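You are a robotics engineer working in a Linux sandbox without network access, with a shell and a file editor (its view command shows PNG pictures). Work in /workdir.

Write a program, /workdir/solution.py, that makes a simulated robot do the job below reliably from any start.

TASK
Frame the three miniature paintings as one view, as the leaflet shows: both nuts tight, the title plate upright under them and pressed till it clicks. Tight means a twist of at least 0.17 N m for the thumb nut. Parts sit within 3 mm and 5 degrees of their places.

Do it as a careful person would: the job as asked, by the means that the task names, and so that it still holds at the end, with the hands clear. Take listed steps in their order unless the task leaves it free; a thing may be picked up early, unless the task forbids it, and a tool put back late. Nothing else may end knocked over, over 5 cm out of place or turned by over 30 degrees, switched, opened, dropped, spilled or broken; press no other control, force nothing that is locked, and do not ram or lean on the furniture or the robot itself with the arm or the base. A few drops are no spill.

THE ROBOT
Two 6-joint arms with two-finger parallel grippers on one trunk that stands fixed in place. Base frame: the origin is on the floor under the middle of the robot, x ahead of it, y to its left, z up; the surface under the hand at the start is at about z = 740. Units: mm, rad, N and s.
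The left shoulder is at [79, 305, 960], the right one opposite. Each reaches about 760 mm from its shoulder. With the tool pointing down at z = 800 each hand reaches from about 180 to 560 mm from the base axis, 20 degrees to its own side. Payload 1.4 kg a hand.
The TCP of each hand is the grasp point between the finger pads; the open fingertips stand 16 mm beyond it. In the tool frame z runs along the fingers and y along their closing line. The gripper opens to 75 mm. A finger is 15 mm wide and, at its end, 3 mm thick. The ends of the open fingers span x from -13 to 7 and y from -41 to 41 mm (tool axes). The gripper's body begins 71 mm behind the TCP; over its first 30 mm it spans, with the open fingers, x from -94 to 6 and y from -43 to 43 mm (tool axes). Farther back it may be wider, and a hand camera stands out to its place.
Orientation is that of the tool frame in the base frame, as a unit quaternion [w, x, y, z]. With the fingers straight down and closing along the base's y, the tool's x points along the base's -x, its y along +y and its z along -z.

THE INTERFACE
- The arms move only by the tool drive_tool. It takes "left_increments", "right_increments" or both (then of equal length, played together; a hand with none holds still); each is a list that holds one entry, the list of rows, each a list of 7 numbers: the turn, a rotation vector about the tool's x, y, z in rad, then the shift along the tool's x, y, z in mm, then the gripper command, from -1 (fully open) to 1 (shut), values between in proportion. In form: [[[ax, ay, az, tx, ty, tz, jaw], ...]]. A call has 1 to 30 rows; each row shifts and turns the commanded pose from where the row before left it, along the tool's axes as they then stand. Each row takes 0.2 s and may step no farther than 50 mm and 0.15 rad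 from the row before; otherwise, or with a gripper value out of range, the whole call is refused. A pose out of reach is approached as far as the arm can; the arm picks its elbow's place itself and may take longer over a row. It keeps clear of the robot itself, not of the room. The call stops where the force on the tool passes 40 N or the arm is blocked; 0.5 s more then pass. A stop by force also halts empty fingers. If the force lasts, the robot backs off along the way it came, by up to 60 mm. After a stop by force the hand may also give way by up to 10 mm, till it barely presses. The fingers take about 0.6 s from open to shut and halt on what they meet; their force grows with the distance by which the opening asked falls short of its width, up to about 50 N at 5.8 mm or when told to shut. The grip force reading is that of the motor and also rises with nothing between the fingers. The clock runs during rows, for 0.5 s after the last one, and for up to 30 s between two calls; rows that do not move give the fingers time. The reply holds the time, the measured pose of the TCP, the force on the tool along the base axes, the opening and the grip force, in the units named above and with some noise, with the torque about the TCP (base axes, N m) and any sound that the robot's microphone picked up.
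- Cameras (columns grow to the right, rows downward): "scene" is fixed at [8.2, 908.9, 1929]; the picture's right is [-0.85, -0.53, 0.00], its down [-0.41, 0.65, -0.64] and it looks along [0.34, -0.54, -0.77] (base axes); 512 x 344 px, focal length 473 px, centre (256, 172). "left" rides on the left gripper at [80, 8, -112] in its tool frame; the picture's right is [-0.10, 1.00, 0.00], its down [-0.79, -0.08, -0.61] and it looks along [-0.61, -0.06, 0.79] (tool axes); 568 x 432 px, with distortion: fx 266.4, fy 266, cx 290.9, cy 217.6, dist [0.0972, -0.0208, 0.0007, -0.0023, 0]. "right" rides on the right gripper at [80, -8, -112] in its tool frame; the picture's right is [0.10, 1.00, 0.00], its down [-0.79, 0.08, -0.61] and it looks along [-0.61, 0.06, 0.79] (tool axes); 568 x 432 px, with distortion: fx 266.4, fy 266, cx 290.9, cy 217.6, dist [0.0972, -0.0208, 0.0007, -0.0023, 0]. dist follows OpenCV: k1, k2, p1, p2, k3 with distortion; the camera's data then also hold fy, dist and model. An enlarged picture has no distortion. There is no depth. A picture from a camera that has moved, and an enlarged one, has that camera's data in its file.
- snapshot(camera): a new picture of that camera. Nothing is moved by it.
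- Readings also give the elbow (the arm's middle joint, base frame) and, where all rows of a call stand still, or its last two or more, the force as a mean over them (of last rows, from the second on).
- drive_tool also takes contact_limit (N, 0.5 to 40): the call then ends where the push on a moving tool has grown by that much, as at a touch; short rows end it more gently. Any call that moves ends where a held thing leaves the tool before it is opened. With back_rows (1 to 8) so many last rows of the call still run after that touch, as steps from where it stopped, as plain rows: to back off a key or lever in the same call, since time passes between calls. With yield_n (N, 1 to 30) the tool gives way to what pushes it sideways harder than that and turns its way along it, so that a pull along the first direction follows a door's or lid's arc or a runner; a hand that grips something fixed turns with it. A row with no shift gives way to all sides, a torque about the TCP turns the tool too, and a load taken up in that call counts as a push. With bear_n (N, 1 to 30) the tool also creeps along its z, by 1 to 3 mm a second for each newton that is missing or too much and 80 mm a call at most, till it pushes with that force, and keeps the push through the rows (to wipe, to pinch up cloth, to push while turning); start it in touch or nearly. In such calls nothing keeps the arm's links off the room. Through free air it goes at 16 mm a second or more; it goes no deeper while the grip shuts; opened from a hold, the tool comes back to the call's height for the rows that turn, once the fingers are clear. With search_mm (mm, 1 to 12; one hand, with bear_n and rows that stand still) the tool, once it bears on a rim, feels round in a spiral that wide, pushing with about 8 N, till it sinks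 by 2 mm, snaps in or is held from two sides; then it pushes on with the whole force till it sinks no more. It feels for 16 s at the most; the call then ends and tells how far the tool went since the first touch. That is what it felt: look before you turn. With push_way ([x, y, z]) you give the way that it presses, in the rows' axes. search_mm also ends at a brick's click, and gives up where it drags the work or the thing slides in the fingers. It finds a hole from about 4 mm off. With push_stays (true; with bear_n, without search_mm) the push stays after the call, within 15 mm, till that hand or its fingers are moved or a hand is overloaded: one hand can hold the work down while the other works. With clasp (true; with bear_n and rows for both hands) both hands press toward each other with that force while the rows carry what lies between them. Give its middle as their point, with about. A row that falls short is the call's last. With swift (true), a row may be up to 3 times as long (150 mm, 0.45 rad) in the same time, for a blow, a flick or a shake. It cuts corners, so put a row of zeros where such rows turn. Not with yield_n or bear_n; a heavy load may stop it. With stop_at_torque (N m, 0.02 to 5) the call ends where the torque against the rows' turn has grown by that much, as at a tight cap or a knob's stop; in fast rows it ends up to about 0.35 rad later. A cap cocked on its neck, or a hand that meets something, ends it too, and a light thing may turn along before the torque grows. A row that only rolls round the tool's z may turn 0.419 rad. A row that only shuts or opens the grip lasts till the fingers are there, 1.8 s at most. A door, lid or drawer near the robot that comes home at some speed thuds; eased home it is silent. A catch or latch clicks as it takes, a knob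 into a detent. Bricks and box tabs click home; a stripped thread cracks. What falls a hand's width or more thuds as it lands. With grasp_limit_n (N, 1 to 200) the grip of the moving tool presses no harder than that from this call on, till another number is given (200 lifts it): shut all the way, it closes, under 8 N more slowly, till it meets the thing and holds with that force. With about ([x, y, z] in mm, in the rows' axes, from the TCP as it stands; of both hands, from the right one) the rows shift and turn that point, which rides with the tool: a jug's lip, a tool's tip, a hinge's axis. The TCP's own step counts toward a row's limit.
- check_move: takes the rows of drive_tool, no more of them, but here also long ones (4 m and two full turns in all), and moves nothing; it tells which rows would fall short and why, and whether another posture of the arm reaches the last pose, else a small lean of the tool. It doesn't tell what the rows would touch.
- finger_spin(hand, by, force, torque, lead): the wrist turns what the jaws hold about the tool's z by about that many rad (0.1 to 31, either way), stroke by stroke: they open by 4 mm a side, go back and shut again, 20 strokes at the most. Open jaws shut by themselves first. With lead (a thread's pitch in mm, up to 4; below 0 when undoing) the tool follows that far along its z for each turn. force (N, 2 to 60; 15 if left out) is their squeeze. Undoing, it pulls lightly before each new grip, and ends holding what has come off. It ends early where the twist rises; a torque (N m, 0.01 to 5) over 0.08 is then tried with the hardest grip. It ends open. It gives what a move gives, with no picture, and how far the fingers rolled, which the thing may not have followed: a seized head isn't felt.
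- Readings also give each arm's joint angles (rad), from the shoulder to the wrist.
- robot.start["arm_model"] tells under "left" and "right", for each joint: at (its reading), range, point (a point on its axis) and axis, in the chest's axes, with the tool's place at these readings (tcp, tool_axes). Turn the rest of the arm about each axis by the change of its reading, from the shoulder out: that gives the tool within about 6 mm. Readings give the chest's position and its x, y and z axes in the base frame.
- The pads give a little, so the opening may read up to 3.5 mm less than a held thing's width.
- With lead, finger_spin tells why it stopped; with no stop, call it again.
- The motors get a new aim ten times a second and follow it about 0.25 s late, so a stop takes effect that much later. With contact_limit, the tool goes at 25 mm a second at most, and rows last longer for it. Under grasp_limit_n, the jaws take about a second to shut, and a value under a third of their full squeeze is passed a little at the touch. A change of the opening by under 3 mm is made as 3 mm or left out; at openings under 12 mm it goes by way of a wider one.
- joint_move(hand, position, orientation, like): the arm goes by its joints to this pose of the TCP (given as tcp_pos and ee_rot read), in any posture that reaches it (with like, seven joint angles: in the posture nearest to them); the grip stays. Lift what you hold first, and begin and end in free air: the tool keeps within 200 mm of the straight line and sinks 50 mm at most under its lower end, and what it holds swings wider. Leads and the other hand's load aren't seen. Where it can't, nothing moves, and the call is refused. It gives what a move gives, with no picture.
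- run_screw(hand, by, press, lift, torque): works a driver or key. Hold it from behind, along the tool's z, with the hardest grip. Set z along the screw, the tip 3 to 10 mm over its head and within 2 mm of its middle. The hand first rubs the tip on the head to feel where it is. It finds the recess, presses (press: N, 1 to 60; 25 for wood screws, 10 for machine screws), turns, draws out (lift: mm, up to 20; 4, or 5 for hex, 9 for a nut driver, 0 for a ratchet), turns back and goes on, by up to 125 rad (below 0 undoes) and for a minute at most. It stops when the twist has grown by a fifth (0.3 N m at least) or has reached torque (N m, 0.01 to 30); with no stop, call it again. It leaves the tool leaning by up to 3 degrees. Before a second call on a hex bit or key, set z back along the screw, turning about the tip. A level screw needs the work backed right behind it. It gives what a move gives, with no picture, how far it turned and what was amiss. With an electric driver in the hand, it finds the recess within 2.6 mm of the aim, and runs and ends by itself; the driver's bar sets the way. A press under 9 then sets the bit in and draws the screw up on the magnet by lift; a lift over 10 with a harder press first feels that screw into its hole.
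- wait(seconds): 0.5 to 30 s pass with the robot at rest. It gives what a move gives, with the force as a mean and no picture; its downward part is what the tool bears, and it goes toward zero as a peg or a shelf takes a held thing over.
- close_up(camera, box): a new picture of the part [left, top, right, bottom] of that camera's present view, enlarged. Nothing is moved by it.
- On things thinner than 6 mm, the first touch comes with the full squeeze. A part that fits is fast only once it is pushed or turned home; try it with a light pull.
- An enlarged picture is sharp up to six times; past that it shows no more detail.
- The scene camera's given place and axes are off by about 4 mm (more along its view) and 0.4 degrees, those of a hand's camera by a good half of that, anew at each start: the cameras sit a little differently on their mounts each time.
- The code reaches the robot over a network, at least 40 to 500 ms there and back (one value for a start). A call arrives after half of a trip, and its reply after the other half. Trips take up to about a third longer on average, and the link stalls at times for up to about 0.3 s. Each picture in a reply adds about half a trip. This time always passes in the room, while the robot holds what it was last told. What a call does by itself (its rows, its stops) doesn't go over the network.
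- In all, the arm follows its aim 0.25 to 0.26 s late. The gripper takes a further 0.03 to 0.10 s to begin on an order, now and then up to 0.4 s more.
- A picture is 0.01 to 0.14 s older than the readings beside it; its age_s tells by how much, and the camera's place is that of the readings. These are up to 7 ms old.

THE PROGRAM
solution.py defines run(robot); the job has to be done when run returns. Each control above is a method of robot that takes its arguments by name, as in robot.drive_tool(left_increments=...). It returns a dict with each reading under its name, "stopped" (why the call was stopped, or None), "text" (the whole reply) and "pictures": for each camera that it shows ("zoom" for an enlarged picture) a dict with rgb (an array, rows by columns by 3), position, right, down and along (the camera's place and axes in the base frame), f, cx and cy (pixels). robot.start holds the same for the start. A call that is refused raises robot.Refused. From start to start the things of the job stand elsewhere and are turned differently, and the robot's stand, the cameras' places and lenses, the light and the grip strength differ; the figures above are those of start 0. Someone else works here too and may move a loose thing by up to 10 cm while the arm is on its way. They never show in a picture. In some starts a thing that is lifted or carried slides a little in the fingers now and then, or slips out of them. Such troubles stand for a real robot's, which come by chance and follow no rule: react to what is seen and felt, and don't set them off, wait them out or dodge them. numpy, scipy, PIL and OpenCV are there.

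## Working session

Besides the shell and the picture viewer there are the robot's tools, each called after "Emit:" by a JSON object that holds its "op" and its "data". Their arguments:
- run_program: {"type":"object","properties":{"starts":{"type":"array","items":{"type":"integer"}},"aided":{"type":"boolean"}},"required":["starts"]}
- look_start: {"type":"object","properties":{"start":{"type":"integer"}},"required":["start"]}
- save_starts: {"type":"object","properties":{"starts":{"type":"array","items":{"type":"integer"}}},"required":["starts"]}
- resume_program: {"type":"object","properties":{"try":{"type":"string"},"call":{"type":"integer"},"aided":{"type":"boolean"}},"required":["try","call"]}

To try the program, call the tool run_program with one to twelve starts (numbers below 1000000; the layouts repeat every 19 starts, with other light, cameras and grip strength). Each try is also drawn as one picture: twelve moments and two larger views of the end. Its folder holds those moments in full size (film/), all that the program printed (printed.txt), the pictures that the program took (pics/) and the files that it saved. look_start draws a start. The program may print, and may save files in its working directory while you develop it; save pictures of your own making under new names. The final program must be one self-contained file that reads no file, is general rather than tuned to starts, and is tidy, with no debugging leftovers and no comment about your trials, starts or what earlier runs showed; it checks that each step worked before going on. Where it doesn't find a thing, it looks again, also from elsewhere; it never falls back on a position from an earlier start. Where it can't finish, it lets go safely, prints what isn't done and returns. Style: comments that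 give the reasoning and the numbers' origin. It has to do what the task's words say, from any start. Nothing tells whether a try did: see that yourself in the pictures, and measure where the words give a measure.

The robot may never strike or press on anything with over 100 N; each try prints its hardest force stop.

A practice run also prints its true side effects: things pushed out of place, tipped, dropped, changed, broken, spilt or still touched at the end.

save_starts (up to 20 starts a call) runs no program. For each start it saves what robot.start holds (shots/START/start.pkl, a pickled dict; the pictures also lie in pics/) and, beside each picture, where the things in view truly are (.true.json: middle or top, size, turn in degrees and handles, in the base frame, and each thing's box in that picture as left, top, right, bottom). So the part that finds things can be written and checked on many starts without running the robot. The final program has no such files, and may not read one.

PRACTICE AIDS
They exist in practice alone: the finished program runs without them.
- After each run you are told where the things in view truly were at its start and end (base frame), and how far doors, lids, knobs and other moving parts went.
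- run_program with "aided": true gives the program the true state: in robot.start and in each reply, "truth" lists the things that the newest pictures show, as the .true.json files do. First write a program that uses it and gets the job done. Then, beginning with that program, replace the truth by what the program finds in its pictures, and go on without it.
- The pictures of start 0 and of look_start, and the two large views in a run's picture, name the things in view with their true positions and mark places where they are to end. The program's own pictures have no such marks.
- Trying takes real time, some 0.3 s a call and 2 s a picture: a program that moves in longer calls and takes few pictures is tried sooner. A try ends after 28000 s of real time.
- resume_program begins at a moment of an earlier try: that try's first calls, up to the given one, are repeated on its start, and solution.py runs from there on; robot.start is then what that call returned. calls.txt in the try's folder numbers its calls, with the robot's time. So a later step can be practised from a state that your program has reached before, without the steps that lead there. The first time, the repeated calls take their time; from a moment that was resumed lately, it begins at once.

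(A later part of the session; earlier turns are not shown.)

```bash
cd /workdir && cat src/c_vision.py src/d_shapes.py
```

```text
# ---------------------------------------------------------------------------------------------
# Seeing. A thing is a union of convex solids. Its pose is found by laying the edges that it
# should show over the picture and sliding them onto the colour steps that are there.

# Typical colours in even light. Only the direction of a step between two of them is used, in
# log-chroma, which a camera's colour cast and exposure leave alone. None: colour not foreseeable.
PAINTS = dict(table=(112, 160, 135), wood=(228, 197, 145), card=(208, 205, 197), rail=(130, 80, 60),
              brass=(160, 130, 35), steel=(170, 175, 185), white=(235, 235, 235), yellow=(245, 210, 60),
              blue=(50, 110, 210), green=(50, 160, 65), sky=None, hole=None, finger=None)
PAINT = {name: i for i, name in enumerate(PAINTS)}
CHROMA = unit(np.array([[1, -1, 0], [0.5, 0.5, -1]])).T


def log_colour(rgb):
    return np.log(np.asarray(rgb, np.float32) + 20)  # the offset keeps the grain of dark pixels small


TINT = np.array([log_colour(c) @ CHROMA if c else (np.nan, np.nan) for c in PAINTS.values()])


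class Solid:
    """The convex hull of some points. Each edge is kept with the normals of its two faces."""

    def __init__(self, points, paint):
        points = np.array(points, float)
        hull = ConvexHull(points)
        self.paint = PAINT[paint]
        self.points = points[hull.vertices]
        self.planes = hull.equations[np.unique(hull.equations.round(4) + 0.0, axis=0, return_index=True)[1]]
        self.middle = (points.min(0) + points.max(0)) / 2
        self.radius = length(points - self.middle).max()
        found = []
        for i, (corners, beside) in enumerate(zip(hull.simplices, hull.neighbors)):
            for k in range(3):
                a, b = hull.equations[i, :3], hull.equations[beside[k], :3]
                if beside[k] > i and a @ b < 0.9999:
                    found.append([points[corners[k - 1]], points[corners[k - 2]], a, b])
        self.edges = np.array(found).reshape(-1, 4, 3)


def box(x, y, size, low, high, paint, bevel=0.0):
    levels = (low, 0), (high - bevel, 0), (high, bevel)
    return Solid([(x + i * (size[0] / 2 - b), y + j * (size[1] / 2 - b), z)
                  for z, b in levels for i in (-1, 1) for j in (-1, 1)], paint)


def peg(x, y, width, low, high, paint, bevel=(0.0, 0.0), sides=16):
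    levels = (low, 0), (high - bevel[1], 0), (high, bevel[0])
    grow = 2 / (1 + np.cos(np.pi / sides))  # the polygon's mean radius is then the circle's
    return Solid([(x + grow * (width / 2 - b) * np.cos(a), y + grow * (width / 2 - b) * np.sin(a), z)
                  for z, b in levels for a in np.arange(sides) * 2 * np.pi / sides], paint)


def block(low, high):
    """A box to keep clear of: its pose and half its size."""
    return shift(*np.add(low, high) / 2), np.subtract(high, low) / 2


class Shape:
    def __init__(self, solids, blocks=None):
        self.solids = solids
        self.blocks = blocks or [block(s.points.min(0), s.points.max(0)) for s in solids if np.ptp(s.points[:, 2]) > 2]
        self.edges = np.concatenate([s.edges for s in solids])
        points = np.concatenate([s.points for s in solids])
        self.low, self.high = points.min(0), points.max(0)
        self.corners = np.array(list(itertools.product(*zip(self.low, self.high))))


def cast(rays, bodies):
    """Distance, paint, normal and body number of what unit rays from the origin hit first.
    Behind all bodies lies the table."""
    n = len(rays)
    distance, paint = np.full(n, 1e6), np.full(n, PAINT['table'])
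    normal, body = np.zeros((n, 3)), np.full(n, -1)
    for number, (shape, T) in enumerate(bodies):
        origin, ways = inv(T)[:3, 3], rays @ T[:3, :3]
        for solid in shape.solids:
            to = solid.middle - origin
            i = np.flatnonzero(to @ to - (ways @ to) ** 2 < solid.radius ** 2)
            if not len(i):
                continue
            rate = ways[i] @ solid.planes[:, :3].T + 1e-12
            t = -(solid.planes[:, :3] @ origin + solid.planes[:, 3]) / rate
            entries = np.where(rate < 0, t, -1e9)
            face, entry = entries.argmax(1), entries.max(1)
            hit = (entry < np.where(rate > 0, t, 1e9).min(1)) & (entry > 0) & (entry < distance[i])
            i = i[hit]
            distance[i], paint[i], body[i] = entry[hit], solid.paint, number
            normal[i] = solid.planes[face[hit], :3] @ T[:3, :3].T
    return distance, paint, normal, body


class View:
    """A picture, the pose of its camera, and a mask of what the gripper hides."""

    def __init__(self, picture):
        self.picture = picture
        rgb = np.asarray(picture['rgb'])
        self.height, self.width = rgb.shape[:2]
        self.f = picture['f']
        self.image = cv2.GaussianBlur(rgb.astype(np.float32), (0, 0), 0.7)
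        self.free = np.ones(rgb.shape[:2], np.float32)
        u, _, v = np.linalg.svd(np.array([picture[k] for k in ('right', 'down', 'along')], float).T)
        self.table_chroma = None
        self.pose = shift(*picture['position'])
        self.pose[:3, :3] = u @ v

    def pixels(self, points):
        """Where points given in the camera's frame lie in the picture."""
        p, z = self.picture, np.maximum(points[..., 2], 1.0)
        x, y = points[..., 0] / z, points[..., 1] / z
        if p.get('dist') is not None:
            k1, k2, p1, p2, k3 = p['dist']
            r = np.minimum(x * x + y * y, 2.5)  # the lens model folds back beyond the picture's corners
            g = 1 + r * (k1 + r * (k2 + r * k3))
            x, y = x * g + 2 * p1 * x * y + p2 * (r + 2 * x * x), y * g + p1 * (r + 2 * y * y) + 2 * p2 * x * y
        return np.stack([p['cx'] + p['f'] * x, p['cy'] + p.get('fy', p['f']) * y], -1) - 0.5

    def project(self, points):
        return self.pixels(apply(inv(self.pose), points))

    def sample(self, uv, image=None):
        """Values at a table (rows, columns, 2) of pixel places; 0 outside the picture."""
        uv = np.clip(uv, -9, 9999).astype(np.float32)
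        return cv2.remap(self.image if image is None else image, uv[..., 0], uv[..., 1], cv2.INTER_LINEAR)

    def shows(self, uv):
        if not uv.size:
            return np.zeros(uv.shape[:-1], bool)
        return self.sample(np.atleast_3d(uv.T).T if uv.ndim < 3 else uv, self.free).reshape(uv.shape[:-1]) > 0.99

    def hide(self, hulls, margin):
        """Masks convex hulls given in the camera's frame, with a margin in pixels."""
        mask = np.zeros(self.free.shape, np.uint8)
        for points in hulls:
            points = (points[:, None] + points).reshape(-1, 3) / 2  # midpoints follow the lens's bend
            uv = np.clip(self.pixels(points[points[:, 2] > 15]), -9000, 9000)
            if len(uv):
                cv2.fillConvexPoly(mask, cv2.convexHull(uv.astype(np.int32)), 1)
        self.free[cv2.distanceTransform(1 - mask, cv2.DIST_L2, 3) <= margin] = 0


class Outline:
    """Points, some `gap` pixels apart, on the edges that a shape shows among other bodies."""

    def __init__(self, view, shape, T, others, gap):
        bodies = [(s, inv(view.pose) @ M) for s, M in [(shape, T), *others]]
        M = bodies[0][1]
        a, b = apply(M, shape.edges[:, 0]), apply(M, shape.edges[:, 1])
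        n1, n2 = shape.edges[:, 2] @ M[:3, :3].T, shape.edges[:, 3] @ M[:3, :3].T
        seen1, seen2 = (a * n1).sum(1) < 0, (a * n2).sum(1) < 0
        keep = (seen1 ^ seen2) | (seen1 & seen2 & ((n1 * n2).sum(1) < 0.5))  # silhouettes and sharp creases
        a, b = a[keep], b[keep]
        nearest = np.maximum(np.minimum(a[:, 2], b[:, 2]), 90)
        counts = np.clip(np.ceil(2 * length(b - a) * view.f / nearest / gap), 1, 600).astype(int)
        edge = np.repeat(np.arange(len(a)), counts)
        step = (b - a)[edge] / counts[edge, None]
        X = a[edge] + step * (np.arange(len(edge)) - (np.cumsum(counts) - counts)[edge] + 0.5)[:, None]
        uv, along = view.pixels(X), view.pixels(X + step / 2) - view.pixels(X - step / 2)
        run = np.cumsum(np.minimum(length(along) / gap * np.where(counts[edge] > 2, 1, 1.5), 1))
        keep = (np.diff(np.floor(run), prepend=0) > 0) & (X[:, 2] > 20)
        keep[keep] = view.shows(uv[keep])
        X, uv, along, step = X[keep], uv[keep], unit(along[keep]), step[keep]
        across = np.stack([-along[:, 1], along[:, 0]], 1)

        # Two rays, just either side of each point, tell if it is in sight and what meets there.
        ray, far, spread = unit(X), length(X), 1.2 / view.f
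        side = unit(np.cross(ray, step))
        side *= spread * np.sign(((view.pixels(X + side) - uv) * across).sum(1))[:, None]
        (da, db), (pa, pb), (na, nb), (ba, bb) = (
            np.split(v, 2) for v in cast(unit(np.concatenate([ray + side, ray - side])), bodies))
        slack = 6 * spread * far + 0.3
        own = ((ba == 0) & (abs(da - far) < slack)) | ((bb == 0) & (abs(db - far) < slack))
        marked = (pa != pb) | ((na * nb).sum(1) < 0.6) | (abs(da - db) > 2 * slack + 2)
        horizon = ((pa == PAINT['sky']) | (pb == PAINT['sky'])) & (ba == bb) & ((na * nb).sum(1) > 0.6)  # not straight
        keep = own & marked & ~horizon & (np.minimum(da, db) > far - slack)
        tint = np.nan_to_num(TINT[pa] - TINT[pb])[keep]
        self.view, self.gap = view, gap
        self.points, self.uv, self.across = apply(inv(M), X[keep]), uv[keep], across[keep]
        self.tint = unit(tint) * (length(tint) > 0.12)[:, None]
        self.weight = np.where(pa == pb, 0.4, 1.0)[keep]  # mere shading is the weaker witness
        if keep.any():  # and glare on both sides of an edge is next to none
            sides = view.sample(self.uv[:, None] + self.across[:, None] * np.c_[[-2.5, 2.5]])
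            self.weight[(np.median(sides, axis=-1) > 247).all(1)] *= 0.2

    def response(self, a, b, which=slice(None)):
        """How much the step from colours b to colours a (points, tries, 3) is the one foreseen."""
        step = log_colour(a) - log_colour(b)
        light, colour = abs(step.mean(-1)), step @ CHROMA.astype(np.float32)
        tint = self.tint[which, None]
        along = (colour * tint).sum(-1)
        # A step in brightness alone, as at a shadow's edge, counts little where a colour step is due.
        return np.where(tint.any(-1), np.maximum(along + np.minimum(0.35 * light, 0.03 + abs(along)), 0),
                        0.6 * np.hypot(light, length(colour)))

    def steps(self, reach):
        """Offsets and strengths (0..1) of the five best colour steps across each point."""
        offsets = np.arange(-reach - 1, reach + 2.0)
        line = self.uv[:, None] + offsets[:, None] * self.across[:, None]
        aside = self.across[:, None, ::-1] * [1, -1] * self.gap / 3
        colours = sum(self.view.sample(line + k * aside) for k in (-1, 0, 1)) / 3
        free = self.view.shows(line)
        r = self.response(colours[:, 2:], colours[:, :-2]) * (free[:, 2:] & free[:, :-2])
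        before, here, after = r[:, :-2], r[:, 1:-1], r[:, 2:]
        strength = np.where((here >= before) & (here > after), here, 0)
        strength = np.maximum(strength - 0.7 * np.median(r, axis=1, keepdims=True), 0)  # less the grain
        place = offsets[2:-2] + 0.5 * (before - after) / np.minimum(before - 2 * here + after, -1e-9)
        best = np.argsort(-strength, 1)[:, :5]
        place, s = np.take_along_axis(place, best, 1), np.take_along_axis(strength, best, 1)
        return place, s * s / (s * s + 0.05 ** 2) * np.sqrt(np.minimum(s / 0.3, 1))

    def jacobian(self, T, pivot):
        """Pixels that each point moves across its edge for a twist of the pivot frame."""
        small = np.array([1e-2] * 3 + [1e-4] * 3)
        moved = inv(self.view.pose) @ pivot @ twist(np.vstack([np.zeros(6), np.diag(small)])) @ inv(pivot) @ T
        uv = self.view.pixels(apply(moved, self.points))
        return ((uv[1:] - uv[0]) * self.across).sum(-1).T / small


class Fit:
    """pose; score, the share of the foreseen edges that are there; support, their number;
    info, the information that they give on a twist of the pivot frame."""

    def __init__(self, pose, score=0.0, support=0.0, info=None, outlines=(), hits=None):
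        self.pose, self.score, self.support, self.info = pose, score, support, info
        self.outlines, self.hits = outlines, hits


def refine(views, shape, T, spread, others=(), pivot=None, start=None, reaches=(12, 6, 3), gap=6):
    """The pose near T that fits best. spread: how far it may be off along the pivot's six axes."""
    pivot = T if pivot is None else pivot
    prior = np.diag(np.asarray(spread, float) ** -2)
    pose = T if start is None else start
    for reach in reaches:
        outlines = [o for o in (Outline(v, shape, pose, others, gap) for v in views) if len(o.uv)]
        if not outlines:
            return Fit(pose)
        so_far = untwist(inv(pivot) @ pose @ inv(T) @ pivot)
        frame = pivot @ twist(so_far)
        J = np.concatenate([o.jacobian(pose, frame) for o in outlines])
        weight = np.concatenate([o.weight for o in outlines])
        place, strength = (np.concatenate(v) for v in zip(*[o.steps(reach + 3) for o in outlines]))
        d = np.zeros(6)
        # Each point is drawn to the steps near it; "near" narrows as the fit settles.
        for near in np.geomspace(reach / 2, max(reach / 6, 0.6), 6):
            off = place - (J @ d)[:, None]
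            pull = strength * np.exp(-0.5 * (off / near) ** 2)
            total = pull.sum(1)
            weighted = J.T * (weight * total / (total + 0.08) / (2 * near) ** 2)
            info = weighted @ J
            d += np.linalg.solve(info + prior, weighted @ ((pull * off).sum(1) / (total + 1e-9)) - prior @ (so_far + d))
        pose = frame @ twist(d) @ inv(frame) @ pose
    hits = (strength * np.exp(-0.5 * (place - (J @ d)[:, None]) ** 2)).max(1)
    return Fit(pose, weight @ hits / weight.sum(), weight @ hits, info, outlines, hits)


def search(view, shape, T, offsets, others=(), pivot=None, keep=3, blur=2.0):
    """The few best, and clearly different, of the poses T moved by twists of the pivot."""
    pivot = T if pivot is None else pivot
    outline = Outline(view, shape, T, others, 10)
    if len(outline.uv) < 5:
        return []
    some = np.linspace(0, len(outline.uv) - 1, min(140, len(outline.uv))).astype(int)
    image = cv2.GaussianBlur(view.image, (0, 0), 0.7 * blur)
    poses = pivot @ twist(offsets) @ inv(pivot) @ T
    across, scores, marks = outline.across[some, None] * blur, [], []
    for batch in np.array_split(poses, len(poses) // 2000 + 1):
        uv = view.pixels(apply(inv(view.pose) @ batch, outline.points[some])).swapaxes(0, 1)
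        a, b = uv + across, uv - across
        r = outline.response(view.sample(a, image), view.sample(b, image), some) * (view.shows(a) & view.shows(b))
        scores.append(outline.weight[some] @ (r / (r + 0.1)))
        marks.append(uv[::len(uv) // 8 + 1])
    scores, marks, best = np.concatenate(scores), np.concatenate(marks, 1), []
    while len(best) < keep and scores.max() > 0:
        k = scores.argmax()
        best.append(poses[k])
        scores[length(marks - marks[:, k:k + 1]).mean(0) < 3 * blur] = 0
    return best


def planar(reach, step, angles=(0.0,)):
    """Twists that cover a square of the xy plane, each with the given turns about z."""
    side = np.arange(-reach, reach + 1e-6, step)
    x, y, angle = grid(side, side, angles)
    return np.stack([x, y, 0 * x, 0 * x, 0 * x, angle], -1)
# ---------------------------------------------------------------------------------------------
# The things, as measured in close pictures. Each has its origin in the middle of its underside.

# The board's x runs from the left painting to the right one, its y from the title to the sky.
BOARD_TOP = 14.0
STUD_X, STUD_TOP, DOWEL_Y, DOWEL_TOP = 140.0, 47.3, 54.0, 37.0
BLOCK_X, BLOCK_TOP = 76.0, 22.3


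def board_shape():
    solids = [box(0, 0, (341.7, 169.9), 0, 5.7, 'wood', 0.5), box(0, 0, (302, 130), 5.7, BOARD_TOP, 'card')]
    solids += [box(k * BLOCK_X, 0, (49.2, 29.2), BOARD_TOP, BLOCK_TOP, 'wood', 1.5) for k in (-1, 0, 1)]
    for i in (-1, 1):
        solids.append(peg(i * STUD_X, 0, 5.4, BOARD_TOP, STUD_TOP, 'brass', (1, 2)))
        for j in (-1, 1):
            solids += [peg(i * STUD_X, j * DOWEL_Y, 7.6, BOARD_TOP, DOWEL_TOP, 'wood', (1.1, 2.5)),
                       box(i * 159.3, j * 58.2, (15.6, 46), 5.7, 12.3, 'wood', 0.5),
                       box(i * 136.3, j * 73.3, (30, 15.6), 5.7, 12.3, 'wood', 0.5),
                       peg(i * 159, j * 73, 6, 12.3, 12.8, 'steel')]
    return Shape(solids, [block((-171, -85, 0), (171, 85, BOARD_TOP))] +
                 [block(s.points.min(0), s.points.max(0)) for s in solids if s.points[:, 2].max() > BOARD_TOP])


BOARD = board_shape()

RAIL_WIDTH, RAIL_HEIGHT, LAP = 22.0, 20.0, 10.0


def hole(x, width, z):
    return peg(x, 0, width, z - 0.5, z + 0.05, 'hole')


def long_rail(marked):
    solids = [box(0, 0, (302, RAIL_WIDTH), 0, LAP, 'rail'), box(0, 0, (258, RAIL_WIDTH), LAP, RAIL_HEIGHT, 'rail')]
    solids += [hole(i * STUD_X, 9, LAP) for i in (-1, 1)]
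    if marked:
        solids += [box(0, 0, (24, 15), 19.5, RAIL_HEIGHT + 0.1, 'white')] + [hole(x, 5, RAIL_HEIGHT) for x in (-17, 17)]
    return Shape(solids)


PLAIN_RAIL, MARKED_RAIL = long_rail(False), long_rail(True)
SHORT_RAIL = Shape([box(0, 0, (130, RAIL_WIDTH), LAP, RAIL_HEIGHT, 'rail'), box(0, 0, (86, RAIL_WIDTH), 0, LAP, 'rail'),
                    hole(0, 6.8, RAIL_HEIGHT)] + [hole(j * DOWEL_Y, 9, RAIL_HEIGHT) for j in (-1, 1)])
# The green painting's sky has the table's hue, so only brightness marks its edges.
PAINTINGS = {paint: Shape([box(0, 0, (70, 50), 0, 16, paint)] + [box(0, 18, (70, 14), 15.9, 16.05, 'sky')] * (paint == 'green'))
             for paint in ('yellow', 'blue', 'green')}
NUT = Shape([peg(0, 0, 24, 5.5, 14, 'brass', (0.8, 0.8), 24), peg(0, 0, 12, 0, 5.5, 'brass'), hole(0, 5.5, 14)])
PLATE = Shape([box(0, 0, (48, 15), 6, 10, 'brass')] + [peg(x, 0, 4, 0, 6, 'brass') for x in (-17, 17)])
REST = Shape([box(0, 0, (70, 40), 0, 3, 'wood'), box(0, 0, (50, 12), 3, 16, 'wood')])
ON_REST = shift(z=10)  # the plate, with its pins sunk in the rest
REST_AND_PLATE = Shape(REST.solids + [box(0, 0, (48, 15), 16, 20, 'brass')])
# The leaflet stands like a tent; its origin is in the middle of its front foot.
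LEAFLET = Shape([Solid([(i * 211.5, y, z) for i in (-1, 1) for y, z in ((0, 0), (0, 2), (149, 262), (200, 0))], 'card')],
                [(turn(0, -30 * DEG) @ shift(0, 85, 151), np.array([215, 88, 154]))])
# The shelf that carries the arms, in the base frame.
SHELF = Shape([box(-60, 0, (390, 860), 850, 905, 'steel')] + [box(59, y, (130, 130), 905, 1010, 'steel') for y in (-305, 305)])

# A finger's sections from its tip back, in the tool's frame: z, x from, x to, y from, y to
# (y from the pad's face outward).
FINGER = [(16, -4.7, 7.2, 0, 2.85), (-6, -29.9, 7, 1.75, 6.9), (-45, -66.1, 7, 4.6, 33.2), (-64, -92, 7, 4.6, 33.2)]


def finger_hulls(opening):
    """Three hulls for each finger, the two tips first."""
    return [np.array([(x, side * (opening / 2 + y), z) for z, back, front, inner, outer in FINGER[k:k + 2]
                      for x in (back, front) for y in (inner, outer)])
            for k in range(len(FINGER) - 1) for side in (-1, 1)]


GRIPPER_BODY = np.array(list(itertools.product((-94, 7), (-66, 66), (-59, -112))), float)
```

```bash
cd /workdir && cat src/e_arm.py src/f_table.py src/g_things.py
```

```text
# ---------------------------------------------------------------------------------------------
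# An arm, with a model of how its readings differ from the truth. The world frame is the
# board's: its origin on the table under the board's middle, x to the right, y away from the robot.

TABLE_HEIGHT = 740.0
OFFSETS, SAG, FOOT, MOUNT = slice(0, 6), slice(6, 12), slice(12, 18), slice(18, 24)
# Expected size of the errors. The joints' zero points are off, most at the wrist; joints sag
# (rad per N m); the foot's place is free, as the board defines the frame; the camera sits off.
ERROR_MEAN = np.r_[np.zeros(6), np.array([0, 0.03, 0.03, 0.3, 0.55, 0]) * DEG, np.zeros(12)]
ERROR_SPREAD = np.r_[np.array([0.3, 0.8, 0.8, 3, 3, 3]) * DEG, np.array([1e-3, 0.06, 0.06, 0.25, 0.3, 1e-3]) * DEG,
                     50, 50, 25, 0.3 * DEG, 0.9 * DEG, 5 * DEG, 2.4, 2.4, 2.4, [0.25 * DEG] * 3]
UNEXPLAINED = np.diag([0.5] * 3 + [0.12 * DEG] * 3) ** 2  # what such a model leaves over, at the tool


class Arm:
    def __init__(self, robot, name):
        self.robot, self.name = robot, name
        start = robot.start
        model = start['arm_model'][name]
        chest = np.array(start['chest position']).round()
        self.foot = shift(*(chest + np.r_[model['point'][0][:2], model['point'][1][2]]))
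        self.stand = turn(2, np.pi / 2) @ shift(-500, 0, -TABLE_HEIGHT) @ self.foot  # until the board is found
        self.outward = np.sign(self.foot[1, 3])
        self.take(start)
        self.aim = self.foot @ forward(self.q)  # the commanded pose, from which the rows count
        self.jaw = 75.0
        self.bias = np.zeros(6)  # what the joints are told beyond their aim, against friction and sag
        self.load = None  # the thing in the fingers and the grasp
        self.mount = inv(self.aim) @ View(start['pictures'][name]).pose
        self.errors = ERROR_MEAN.copy()
        self.prior_mean, self.prior_info = ERROR_MEAN.copy(), np.diag(ERROR_SPREAD ** -2)
        self.sightings = []
        self.lens = self.view(start['pictures'][name])  # the plain view, with the open fingers masked
        self.parked = False

    # ----- readings and the error model

    def take(self, reply):
        a, s = reply[self.name + '_joint angles'], -self.outward
        self.q = np.array([s * a[0], a[1], a[3], a[4], s * (np.pi / 2 - a[5]), -s * a[6]])
        self.opening = reply[self.name + '_opening']
        self.reply = reply

    def tool_at(self, q, errors=None):
        e = self.errors if errors is None else errors
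        return self.stand @ twist(e[FOOT]) @ forward(q + e[OFFSETS] + e[SAG] * weight_torques(q))

    def camera_in_tool(self, errors=None):
        return twist((self.errors if errors is None else errors)[MOUNT]) @ self.mount

    @property
    def pose(self):
        return self.tool_at(self.q)

    @property
    def base(self):
        return self.stand @ twist(self.errors[FOOT])

    def joints(self, T):
        """The readings at which the tool is truly at T, or as near as the joints allow."""
        true = inverse(inv(self.base) @ T)[0]
        q = true - self.errors[OFFSETS] - self.errors[SAG] * weight_torques(true)
        q[..., 2] = np.maximum(q[..., 2], FOREARM_BEND + 0.03)  # a straight elbow is singular
        return np.clip(q, JOINT_LOW, JOINT_HIGH)

    def room(self, T):
        """How far poses are from the arm's limits: mm of stretch, a degree of a joint counting as 2."""
        q, stretch = inverse(inv(self.base) @ T)
        margin = np.minimum(*[np.minimum(v - JOINT_LOW, JOINT_HIGH - v) for v in (q, q - self.errors[OFFSETS])])
        return np.minimum(stretch, 2 * margin.min(-1) / DEG)

    def learn(self, view, fit, pivot):
        """Takes in a fit of the board, which truly lies at the origin, and refits the model."""
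        info = np.linalg.inv(np.linalg.inv(fit.info + 1e-4 * np.eye(6)) + UNEXPLAINED)
        self.sightings.append((view.q, inv(fit.pose) @ view.pose, inv(view.pose) @ pivot, np.linalg.cholesky(info)))
        q, cameras, pivots, roots = (np.array(v) for v in zip(*self.sightings))

        def misfit(e):
            off = untwist(inv(cameras @ pivots) @ self.tool_at(q, e) @ self.camera_in_tool(e) @ pivots)
            return np.einsum('nij,ni->nj', roots, off)

        for turn_number in range(4):
            r = misfit(self.errors)
            J = np.stack([misfit(self.errors + d) - r for d in np.diag(ERROR_SPREAD * 1e-4)], -1) / (ERROR_SPREAD * 1e-4)
            # From the second round on, a sighting that disagrees with the rest counts for little.
            trust = 1 / (1 + (turn_number > 0) * (r * r).sum(1) / 30)
            self.errors = self.errors - np.linalg.solve(
                np.einsum('n,nia,nib->ab', trust, J, J) + self.prior_info,
                np.einsum('n,nia,ni->a', trust, J, r) + self.prior_info @ (self.errors - self.prior_mean))
        self.misfit = length(misfit(self.errors))

    def fit_fingers(self, view):
        """Measures how the camera sits on the gripper from where the open fingers show."""
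        fingers, tool = Shape([Solid(h, 'finger') for h in finger_hulls(view.opening)[:4]]), self.tool_at(view.q)
        fits = [refine([view], fingers, tool, ERROR_SPREAD[MOUNT], start=guess, reaches=(10, 6, 4, 3))
                for guess in search(view, fingers, tool, planar(9, 0.5), keep=2, blur=3)]
        fit = max(fits, key=lambda f: f.score, default=Fit(tool))
        show_fit(fit, 'fingers')  #dev
        if fit.score < 0.25:
            return False
        self.errors[MOUNT] = self.prior_mean[MOUNT] = untwist(inv(fit.pose) @ tool)
        known = np.linalg.inv(fit.info + self.prior_info[MOUNT, MOUNT]) + np.diag([0.4] * 3 + [0] * 3) ** 2
        self.prior_info[MOUNT, MOUNT] = np.linalg.inv(known)
        return True

    # ----- pictures

    def place(self, view):
        view.pose = self.tool_at(view.q) @ self.camera_in_tool()
        return view

    def view(self, picture, masked=True):
        view = View(picture)
        self.q = view.q = inverse(inv(self.foot) @ view.pose @ inv(self.mount))[0]
        view.arm, view.opening = self, self.opening
        if masked:
            to_camera = inv(self.camera_in_tool())
            view.hide([apply(to_camera, h) for h in finger_hulls(self.opening) + [GRIPPER_BODY]], 2 + view.f / 90)
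        note_view(view)  #dev
        return self.place(view)

    def snapshot(self):
        return self.view(self.robot.snapshot(camera=self.name)['pictures'][self.name])

    def close_up(self, points, most=4.0, masked=True):
        """An enlarged picture of the part of the view that holds these points."""
        size = np.array([self.lens.width, self.lens.height], float)
        uv = np.clip(self.lens.pixels(apply(inv(self.pose @ self.camera_in_tool()), points)), 0, size)
        half = size / 2 * np.clip(((np.ptp(uv, axis=0) + 24) / size).max(), 1 / most, 0.8)
        middle = np.clip((uv.min(0) + uv.max(0)) / 2, half, size - half)
        reply = self.robot.close_up(camera=self.name, box=np.r_[middle - half, middle + half].tolist())
        return self.view(reply['pictures']['zoom'], masked)

    # ----- motion

    def send(self, aims, jaws=None, **options):
        """Drives through commanded poses, one to a row. Returns why it stopped early, or None."""
        jaws = np.full(len(aims), self.jaw) if jaws is None else jaws
        self.parked = False
        for i in range(0, len(aims), 30):
            part = aims[i:i + 30]
            steps = untwist(inv(np.concatenate([[self.aim], part[:-1]])) @ part)
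            rows = np.c_[steps[:, 3:], steps[:, :3], 1 - np.clip(jaws[i:i + 30], 0, 75) / 37.5]
            self.take(self.robot.drive_tool(**{self.name + '_increments': [rows.tolist()]}, **options))
            self.aim, self.jaw = part[-1], jaws[i:i + 30][-1]
            note_call(self, rows, options)  #dev
            if self.reply['stopped']:
                self.aim, self.bias = self.foot @ forward(self.q), np.zeros(6)
                return self.reply['stopped']
        return None

    def follow(self, path, speed=40.0, jaw=None, rest=0, **options):
        """Drives through a list of joint readings, `speed` mm a row at most, easing in and out."""
        path = np.vstack([inverse(inv(self.foot) @ self.aim)[0], path])
        path = np.vstack([np.linspace(a, b, int(abs(b - a).max() / 0.03) + 1, endpoint=False)
                          for a, b in zip(path, path[1:])] + [path[-1]])
        poses = forward(path)
        steps = untwist(inv(poses[:-1]) @ poses[1:])
        # 350 mm to the radian keeps a row's turn under the limit of 0.15 rad at any speed used.
        way = np.r_[0, np.cumsum(np.maximum(length(steps[:, :3]), 350 * length(steps[:, 3:])) + 1e-9)]
        count = int(way[-1] / speed + 0.999) + 2 * (way[-1] > speed)
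        pace = np.minimum(np.minimum(np.arange(count) + 1, count - np.arange(count)), 3) if count else np.ones(1)
        marks = np.r_[np.cumsum(pace) / pace.sum() * way[-1], [way[-1]] * rest]
        aims = self.foot @ forward(np.stack([np.interp(marks, way, v) for v in path.T], -1))
        return self.send(aims, None if jaw is None else np.full(len(aims), float(jaw)), **options)

    @property
    def target(self):
        """The true pose that the arm was last sent to."""
        return self.tool_at(inverse(inv(self.foot) @ self.aim)[0] - self.bias)

    def within_reach(self, T):
        """Poses that are too far out, drawn in toward the arm's foot."""
        for _ in range(2):
            short = np.maximum(3 - inverse(inv(self.base) @ T)[1], 0)
            way = unit((self.base[:3, 3] - T[..., :3, 3]) * [1, 1, 0]) * short[..., None]
            T = shift(way[..., 0], way[..., 1]) @ T
        return T

    def glide(self, *poses, speed=12.0, **options):
        """Moves in straight lines through true poses."""
        path = [a @ twist(np.linspace(0, 1, 9)[1:, None] * untwist(inv(a) @ b)) for a, b in zip((self.target,) + poses, poses)]
        return self.follow(self.joints(np.concatenate(path)) + self.bias, speed, **options)

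    def settle(self, T, within=(0.7, 1.5), points=((0, 0, 10),), tries=7):
        """Nudges the arm until these points of the tool are within so much, sideways and in
        height, of where they are at T. Friction leaves each move a millimetre or more off."""
        for nudge in range(tries + 1):
            off = apply(self.pose, points) - apply(T, points)
            good = length(off[:, :2]).max() < within[0] and abs(off[:, 2].mean()) < within[1]
            say('settle', off.mean(0), '%.1f' % length(off[:, :2]).max(), (self.joints(T) - self.q) / DEG)  #dev
            if good or nudge == tries:
                return good
            self.bias = np.clip(self.bias + self.joints(T) - self.q, -2 * DEG, 2 * DEG)
            if self.follow([self.joints(T) + self.bias]):
                return False

    def grip(self, opening, **options):
        """Opens or shuts the fingers; a row that does only this lasts until they are there."""
        self.send(self.aim[None], np.array([float(opening)]), **options)
# ---------------------------------------------------------------------------------------------
# A map of the table's colours, from any number of views, in which things are looked for.

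# Each colour's log-chroma less the table's in the same picture: middle (u, v) and spread (u, v).
# v runs from blue to yellow; u runs from green to red, sheared so that sun and shade share it.
COLOURS = dict(table=(0, 0, 0.04, 0.09), card=(0.16, 0, 0.035, 0.08), wood=(0.18, 0.21, 0.035, 0.08),
               rail=(0.27, 0.23, 0.045, 0.13), brass=(0.11, 0.5, 0.05, 0.14), yellow=(-0.03, 0.9, 0.08, 0.28),
               blue=(-0.03, -0.6, 0.08, 0.22), green=(-0.34, 0.1, 0.11, 0.11))
COLOUR = {name: i for i, name in enumerate(COLOURS)}
TABLE_CHROMA = np.array([-0.16, 0.03])  # before a camera's colour cast, which adds up to 0.1


def shear(rgb):
    return log_colour(rgb) @ (CHROMA @ [[1, 0], [-0.3, 1]]).astype(np.float32)


def colour_shares(view, rgb):
    """How much each of these colours from a view belongs to each entry of COLOURS."""
    if view.table_chroma is None:
        all_over = shear(view.image[::4, ::4][view.free[::4, ::4] > 0])
        view.table_chroma = TABLE_CHROMA
        for spread in (0.06, 0.12), (0.04, 0.08), (0.03, 0.06):
            weight = np.exp(-0.5 * (((all_over - view.table_chroma) / spread) ** 2).sum(1))
            view.table_chroma = (weight @ all_over + 30 * view.table_chroma) / (weight.sum() + 30)
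    table = np.array(list(COLOURS.values()), np.float32)
    off = (((shear(rgb) - view.table_chroma.astype(np.float32))[..., None, :] - table[:, :2]) / table[:, 2:]) ** 2
    share = np.exp(-0.5 * off.sum(-1))
    share[rgb.min(-1) > 245] = np.eye(len(COLOURS))[COLOUR['card']]  # glare has no colour cast
    return share / (share.sum(-1, keepdims=True) + 0.01)


class TableMap:
    CELL = 2.5

    def __init__(self, views, middle=(0, 50), reach=(800, 470), height=12.0):
        self.origin = np.subtract(middle, reach)
        x, y = np.meshgrid(*(o + np.arange(0, 2 * r, self.CELL) for o, r in zip(self.origin, reach)))
        self.places = np.stack([x, y, 0 * x + height], -1)
        self.weight, shares = np.zeros(x.shape, np.float32), np.zeros(x.shape + (len(COLOURS),), np.float32)
        for view in views:
            ray = self.places - view.pose[:3, 3]
            steep = -ray[..., 2] / length(ray)
            uv = view.project(self.places)
            seen = view.shows(uv) & (steep > 0.3) & (unit(ray) @ view.pose[:3, 2] > 0.5)
            # Steep and near views count most: in slanting ones a thing's height smears it.
            weight = (steep ** 3 * np.minimum(view.f / length(ray), 1.2))[seen] ** 2
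            shares[seen] += weight[:, None] * colour_shares(view, view.sample(uv)[seen])
            self.weight[seen] += weight
        self.seen = (self.weight > 0).astype(np.float32)
        self.shares = shares / (self.weight[..., None] + 1e-12)

    def share(self, *names):
        return sum(self.shares[..., COLOUR[n]] for n in names)

    def covered(self, shape, T, margin=0.0):
        local = apply(inv(T), self.places)[..., :2]
        return ((local > shape.low[:2] - margin) & (local < shape.high[:2] + margin)).all(-1)

    def match(self, inside, ground, size, angles, keep=2, back=np.inf):
        """Scores and poses of rectangles that are `inside` within and have `ground` around them,
        up to `back` along their own y."""
        wide = (int(min(size) / self.CELL) + 24,) * 2
        rows, columns = np.nonzero((cv2.blur(inside, (3, 3)) > 0.4) & (cv2.blur(ground, wide) > 0.15))
        if not len(rows):
            return []
        crop = np.s_[max(rows.min() - 20, 0):rows.max() + 20, max(columns.min() - 20, 0):columns.max() + 20]
        half = int((np.hypot(*size) / 2 + 24) / self.CELL)
        x, y = np.meshgrid(*[np.arange(-half, half + 1) * self.CELL] * 2)
        best, best_angle = np.zeros(inside[crop].shape, np.float32), np.zeros(inside[crop].shape)

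        def mean(values, mask):
            # What has not been seen counts as a third of a miss.
            kernel = (mask / mask.sum()).astype(np.float32)
            total, seen = (cv2.filter2D(v[crop], -1, kernel, borderType=cv2.BORDER_CONSTANT) for v in (values, self.seen))
            return total / (seen + (1 - seen) / 3)

        for angle in angles:
            c, s = np.cos(angle), np.sin(angle)
            out = np.maximum(abs(c * x + s * y) - size[0] / 2, abs(c * y - s * x) - size[1] / 2)
            around = (out > 8) & (out < 20) & (c * y - s * x < back)
            score = mean(inside, out < 0) * np.minimum(mean(ground, around) / 0.9, 1.05)
            best_angle[score > best] = angle
            best = np.maximum(best, score)
        found, places = [], self.places[crop]
        for _ in range(keep):
            k = np.unravel_index(best.argmax(), best.shape)
            found.append((best[k], shift(*places[k][:2]) @ turn(2, best_angle[k])))
            local = abs(apply(inv(found[-1][1]), places)[..., :2])
            best[(local < np.array(size) * [0.8, 0.9]).all(-1)] = 0
        return found
# ---------------------------------------------------------------------------------------------
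# The parts, and how they are told apart and located in pictures.

HALF_TURN = turn(2, np.pi)
ON_TABLE = [8, 8, 1.0, 0.006, 0.006, 0.15]  # how far off a thing seen in the map may be, along its six axes


# How a part is handled: its width; the opening to come down with; how high over its underside the
# fingertips end; how far down its sides they have to reach; the number of ways round; places
# along its x, the best first, counted away from the camera; how far over its seat it meets
# what guides it; and the x of the points that have to be right for that.
Grip = namedtuple('Grip', 'width open floor bite spins spots final_spots entry guides')
PAINTING_GRIP = Grip(50, 62, 4, 5, 2, (0, -12, 12, -22, 22), (0, -12, 12), BLOCK_TOP - BOARD_TOP, (-25, 25))
# A long rail is put on with one of its holes in the camera's view, which ends 85 mm from the pads.
LONG_GRIP = Grip(22, 34, 4, 5, 2, (0, -30, 30, -60, 60, -90, 90, -115, 115), (-70, -85), DOWEL_TOP - BOARD_TOP, (-STUD_X, STUD_X))
SHORT_GRIP = Grip(22, 34, 4, 5, 2, (0, -18, 18, -34, 34, -52, 52), (0, -18, 18, -34), STUD_TOP - BOARD_TOP, (-30, 30))
NUT_GRIP = Grip(24, 36, 3.5, 4, 24, (0,), (0,), STUD_TOP - BOARD_TOP - RAIL_HEIGHT, (0,))
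PLATE_GRIP = Grip(15, 27, 4.5, 2.5, 2, (0, -12, 12), (0, -8, 8), 6, (-17, 17))


class Thing:
    """colours and size: how it shows in the map. goal: its place in the frame, if it has one.
    alike: the turns about z that change nothing about it."""

    def __init__(self, name, shape, colours, size, grip=None, goal=None, alike=(0.0,)):
        self.name, self.shape, self.colours, self.size, self.grip, self.goal = name, shape, colours, size, grip, goal
        self.alike = turn(2, np.array(alike))
        self.pose, self.placed = None, False


def all_things():
    """In the order in which they are looked for: small brass ones last, as others show brass, too."""
    both_ways, seat, top = (0, np.pi), shift(z=BOARD_TOP), shift(z=BOARD_TOP + RAIL_HEIGHT)
    sides = ('left', -STUD_X), ('right', STUD_X)
    things = [Thing(name, shape, ('rail', 'brass'), (302, 26), LONG_GRIP, seat @ shift(0, y), both_ways)
              for name, shape, y in (('plain rail', PLAIN_RAIL, DOWEL_Y), ('marked rail', MARKED_RAIL, -DOWEL_Y))]
    things += [Thing(colours[0] + ' painting', PAINTINGS[colours[0]], colours, (70, 50), PAINTING_GRIP, seat @ shift(x))
               for colours, x in ((('yellow', 'brass'), -BLOCK_X), (('blue',), 0), (('green',), BLOCK_X))]
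    things += [Thing('rest', REST_AND_PLATE, ('wood', 'brass'), (70, 42))]
    things += [Thing(side + ' rail', SHORT_RAIL, ('rail',), (130, 24), SHORT_GRIP, seat @ shift(x) @ turn(2, np.pi / 2), both_ways)
               for side, x in sides]
    things += [Thing(side + ' nut', NUT, ('brass',), (22, 22), NUT_GRIP, top @ shift(x), np.arange(12) * 30 * DEG)
               for side, x in sides]
    things += [Thing('plate', PLATE, ('brass',), (48, 15), PLATE_GRIP, top @ shift(0, -DOWEL_Y, -6))]
    return {thing.name: thing for thing in things}


def best_views(views, shape, T, count):
    """The views that show the most of a shape's outline."""
    near = [v for v in views if v.shows(v.project(apply(T, shape.corners))).any()]
    return sorted(near, key=lambda v: -len(Outline(v, shape, T, (), 6).uv))[:count]


def colours_at(views, points):
    """Log-colours (rows, columns, 3) of upward faces at these points, and how well each was seen."""
    total, weight = np.zeros(points.shape), np.zeros(points.shape[:2]) + 1e-9
    for view in views:
        ray, uv = view.pose[:3, 3] - points, view.project(points)
        rgb = view.sample(uv)
        w = view.shows(uv) * (view.f * ray[..., 2] / length(ray) ** 2) ** 2 * np.where(rgb.max(-1) > 252, 0.1, 1)
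        total, weight = total + w[..., None] * log_colour(rgb), weight + w
    return total / weight[..., None], weight


def patch_colour(views, T, xs, ys, z):
    colours, weight = colours_at(views, apply(T, np.stack(np.broadcast_arrays(xs, np.c_[ys], z), -1)))
    return (colours * weight[..., None]).sum((0, 1)) / weight.sum() if weight.max() > 1e-6 else np.full(3, np.nan)


def label_contrast(views, T):
    """How much bluer than its brown a long rail is in the middle, where the marked one is white."""
    middle, beside = (patch_colour(views, T, xs, [-3, 0, 3], RAIL_HEIGHT) for xs in ([-6, -3, 0, 3, 6], [-45, -35, 35, 45]))
    return np.nan_to_num((middle - beside) @ [-1, 0, 1])


def sky_up(views, thing, T):
    """Above 0 if a painting's strip along its +y edge is the paler one, as each one's sky is."""
    top, bottom = (patch_colour(views, T, np.arange(-30, 31, 3), k * np.arange(15, 23), 16) for k in (1, -1))
    return np.nan_to_num((bottom - top) @ CHROMA @ unit(TINT[thing.shape.solids[0].paint]))


def find_leaflet(views):
    table = TableMap(views, (0, 200), (500, 220), 3)
    white = table.share('card') * ~table.covered(BOARD, np.eye(4), 8)
    # Its white lower margin lies close above the table; behind that, the map shows its front smeared out.
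    for score, T in table.match(white, table.share('table'), (420, 24), np.arange(-44, 45, 2) * DEG, 1, back=0):
        if score > 0.5:
            return refine(views, LEAFLET, T @ shift(0, -10), [6, 6, 0.3, 0.003, 0.003, 0.02], reaches=(12, 6), gap=12).pose
    return None


def locate(thing, views, table, others):
    """The fit of a thing on the table where the map shows one like it, apart from the other bodies."""
    taken = np.any([table.covered(shape, T, 5) for shape, T in others], axis=0)
    inside, ground = table.share(*thing.colours) * ~taken, np.maximum(table.share('table'), taken * table.seen)
    step = min(14.0 / thing.size[0], 0.13)
    fits = []
    for score, T in table.match(inside, ground, thing.size, np.arange(0, 0.1 if thing.shape is NUT else np.pi, step)):
        seen = best_views(views, thing.shape, T, 3) if score > 0.3 else []
        for T in [T, T @ HALF_TURN][:1 + (thing.shape is PAINTINGS['green'])] if seen else []:
            for start in search(seen[0], thing.shape, T, planar(12, 1.5, np.linspace(-1.5, 1.5, 7) * step), keep=2):
                fits.append(refine(seen, thing.shape, T, ON_TABLE, start=start, reaches=(8, 5, 3)))
                fits[-1].map_score = score  #dev
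    apart = [f for f in fits if taken[table.covered(thing.shape, f.pose)].mean() < 0.3]
    return max(apart, key=lambda f: f.score, default=Fit(None))


def fit_near(view, shape, T, others, slack, spread=ON_TABLE, pivot=None):
    """The fit of a shape that is up to `slack` mm from T across the pivot's z."""
    shown = Outline(view, shape, T, others, 10).points
    if len(shown) < 5:
        return Fit(T)
    scale = view.f / length(apply(inv(view.pose) @ T, shown)).mean()  # pixels to the mm
    step = max(slack / 7, 2 / scale)
    angles = np.arange(-3, 4) * min(step / length(shown - shown.mean(0)).max(), spread[5] / 2) if shape is not NUT else (0.0,)
    middle = (T if pivot is None else pivot).copy()
    middle[:3, 3] = apply(T, shown.mean(0))
    starts = search(view, shape, T, planar(slack, step, angles), others, middle, 2, max(step * scale * 0.7, 2)) + [T]
    reaches = np.geomspace(max(2 * scale, 1.5 * step * scale, 6), 3, 4).round()
    return max((refine([view], shape, T, spread, others, pivot, start, reaches) for start in starts), key=lambda f: f.support)
```

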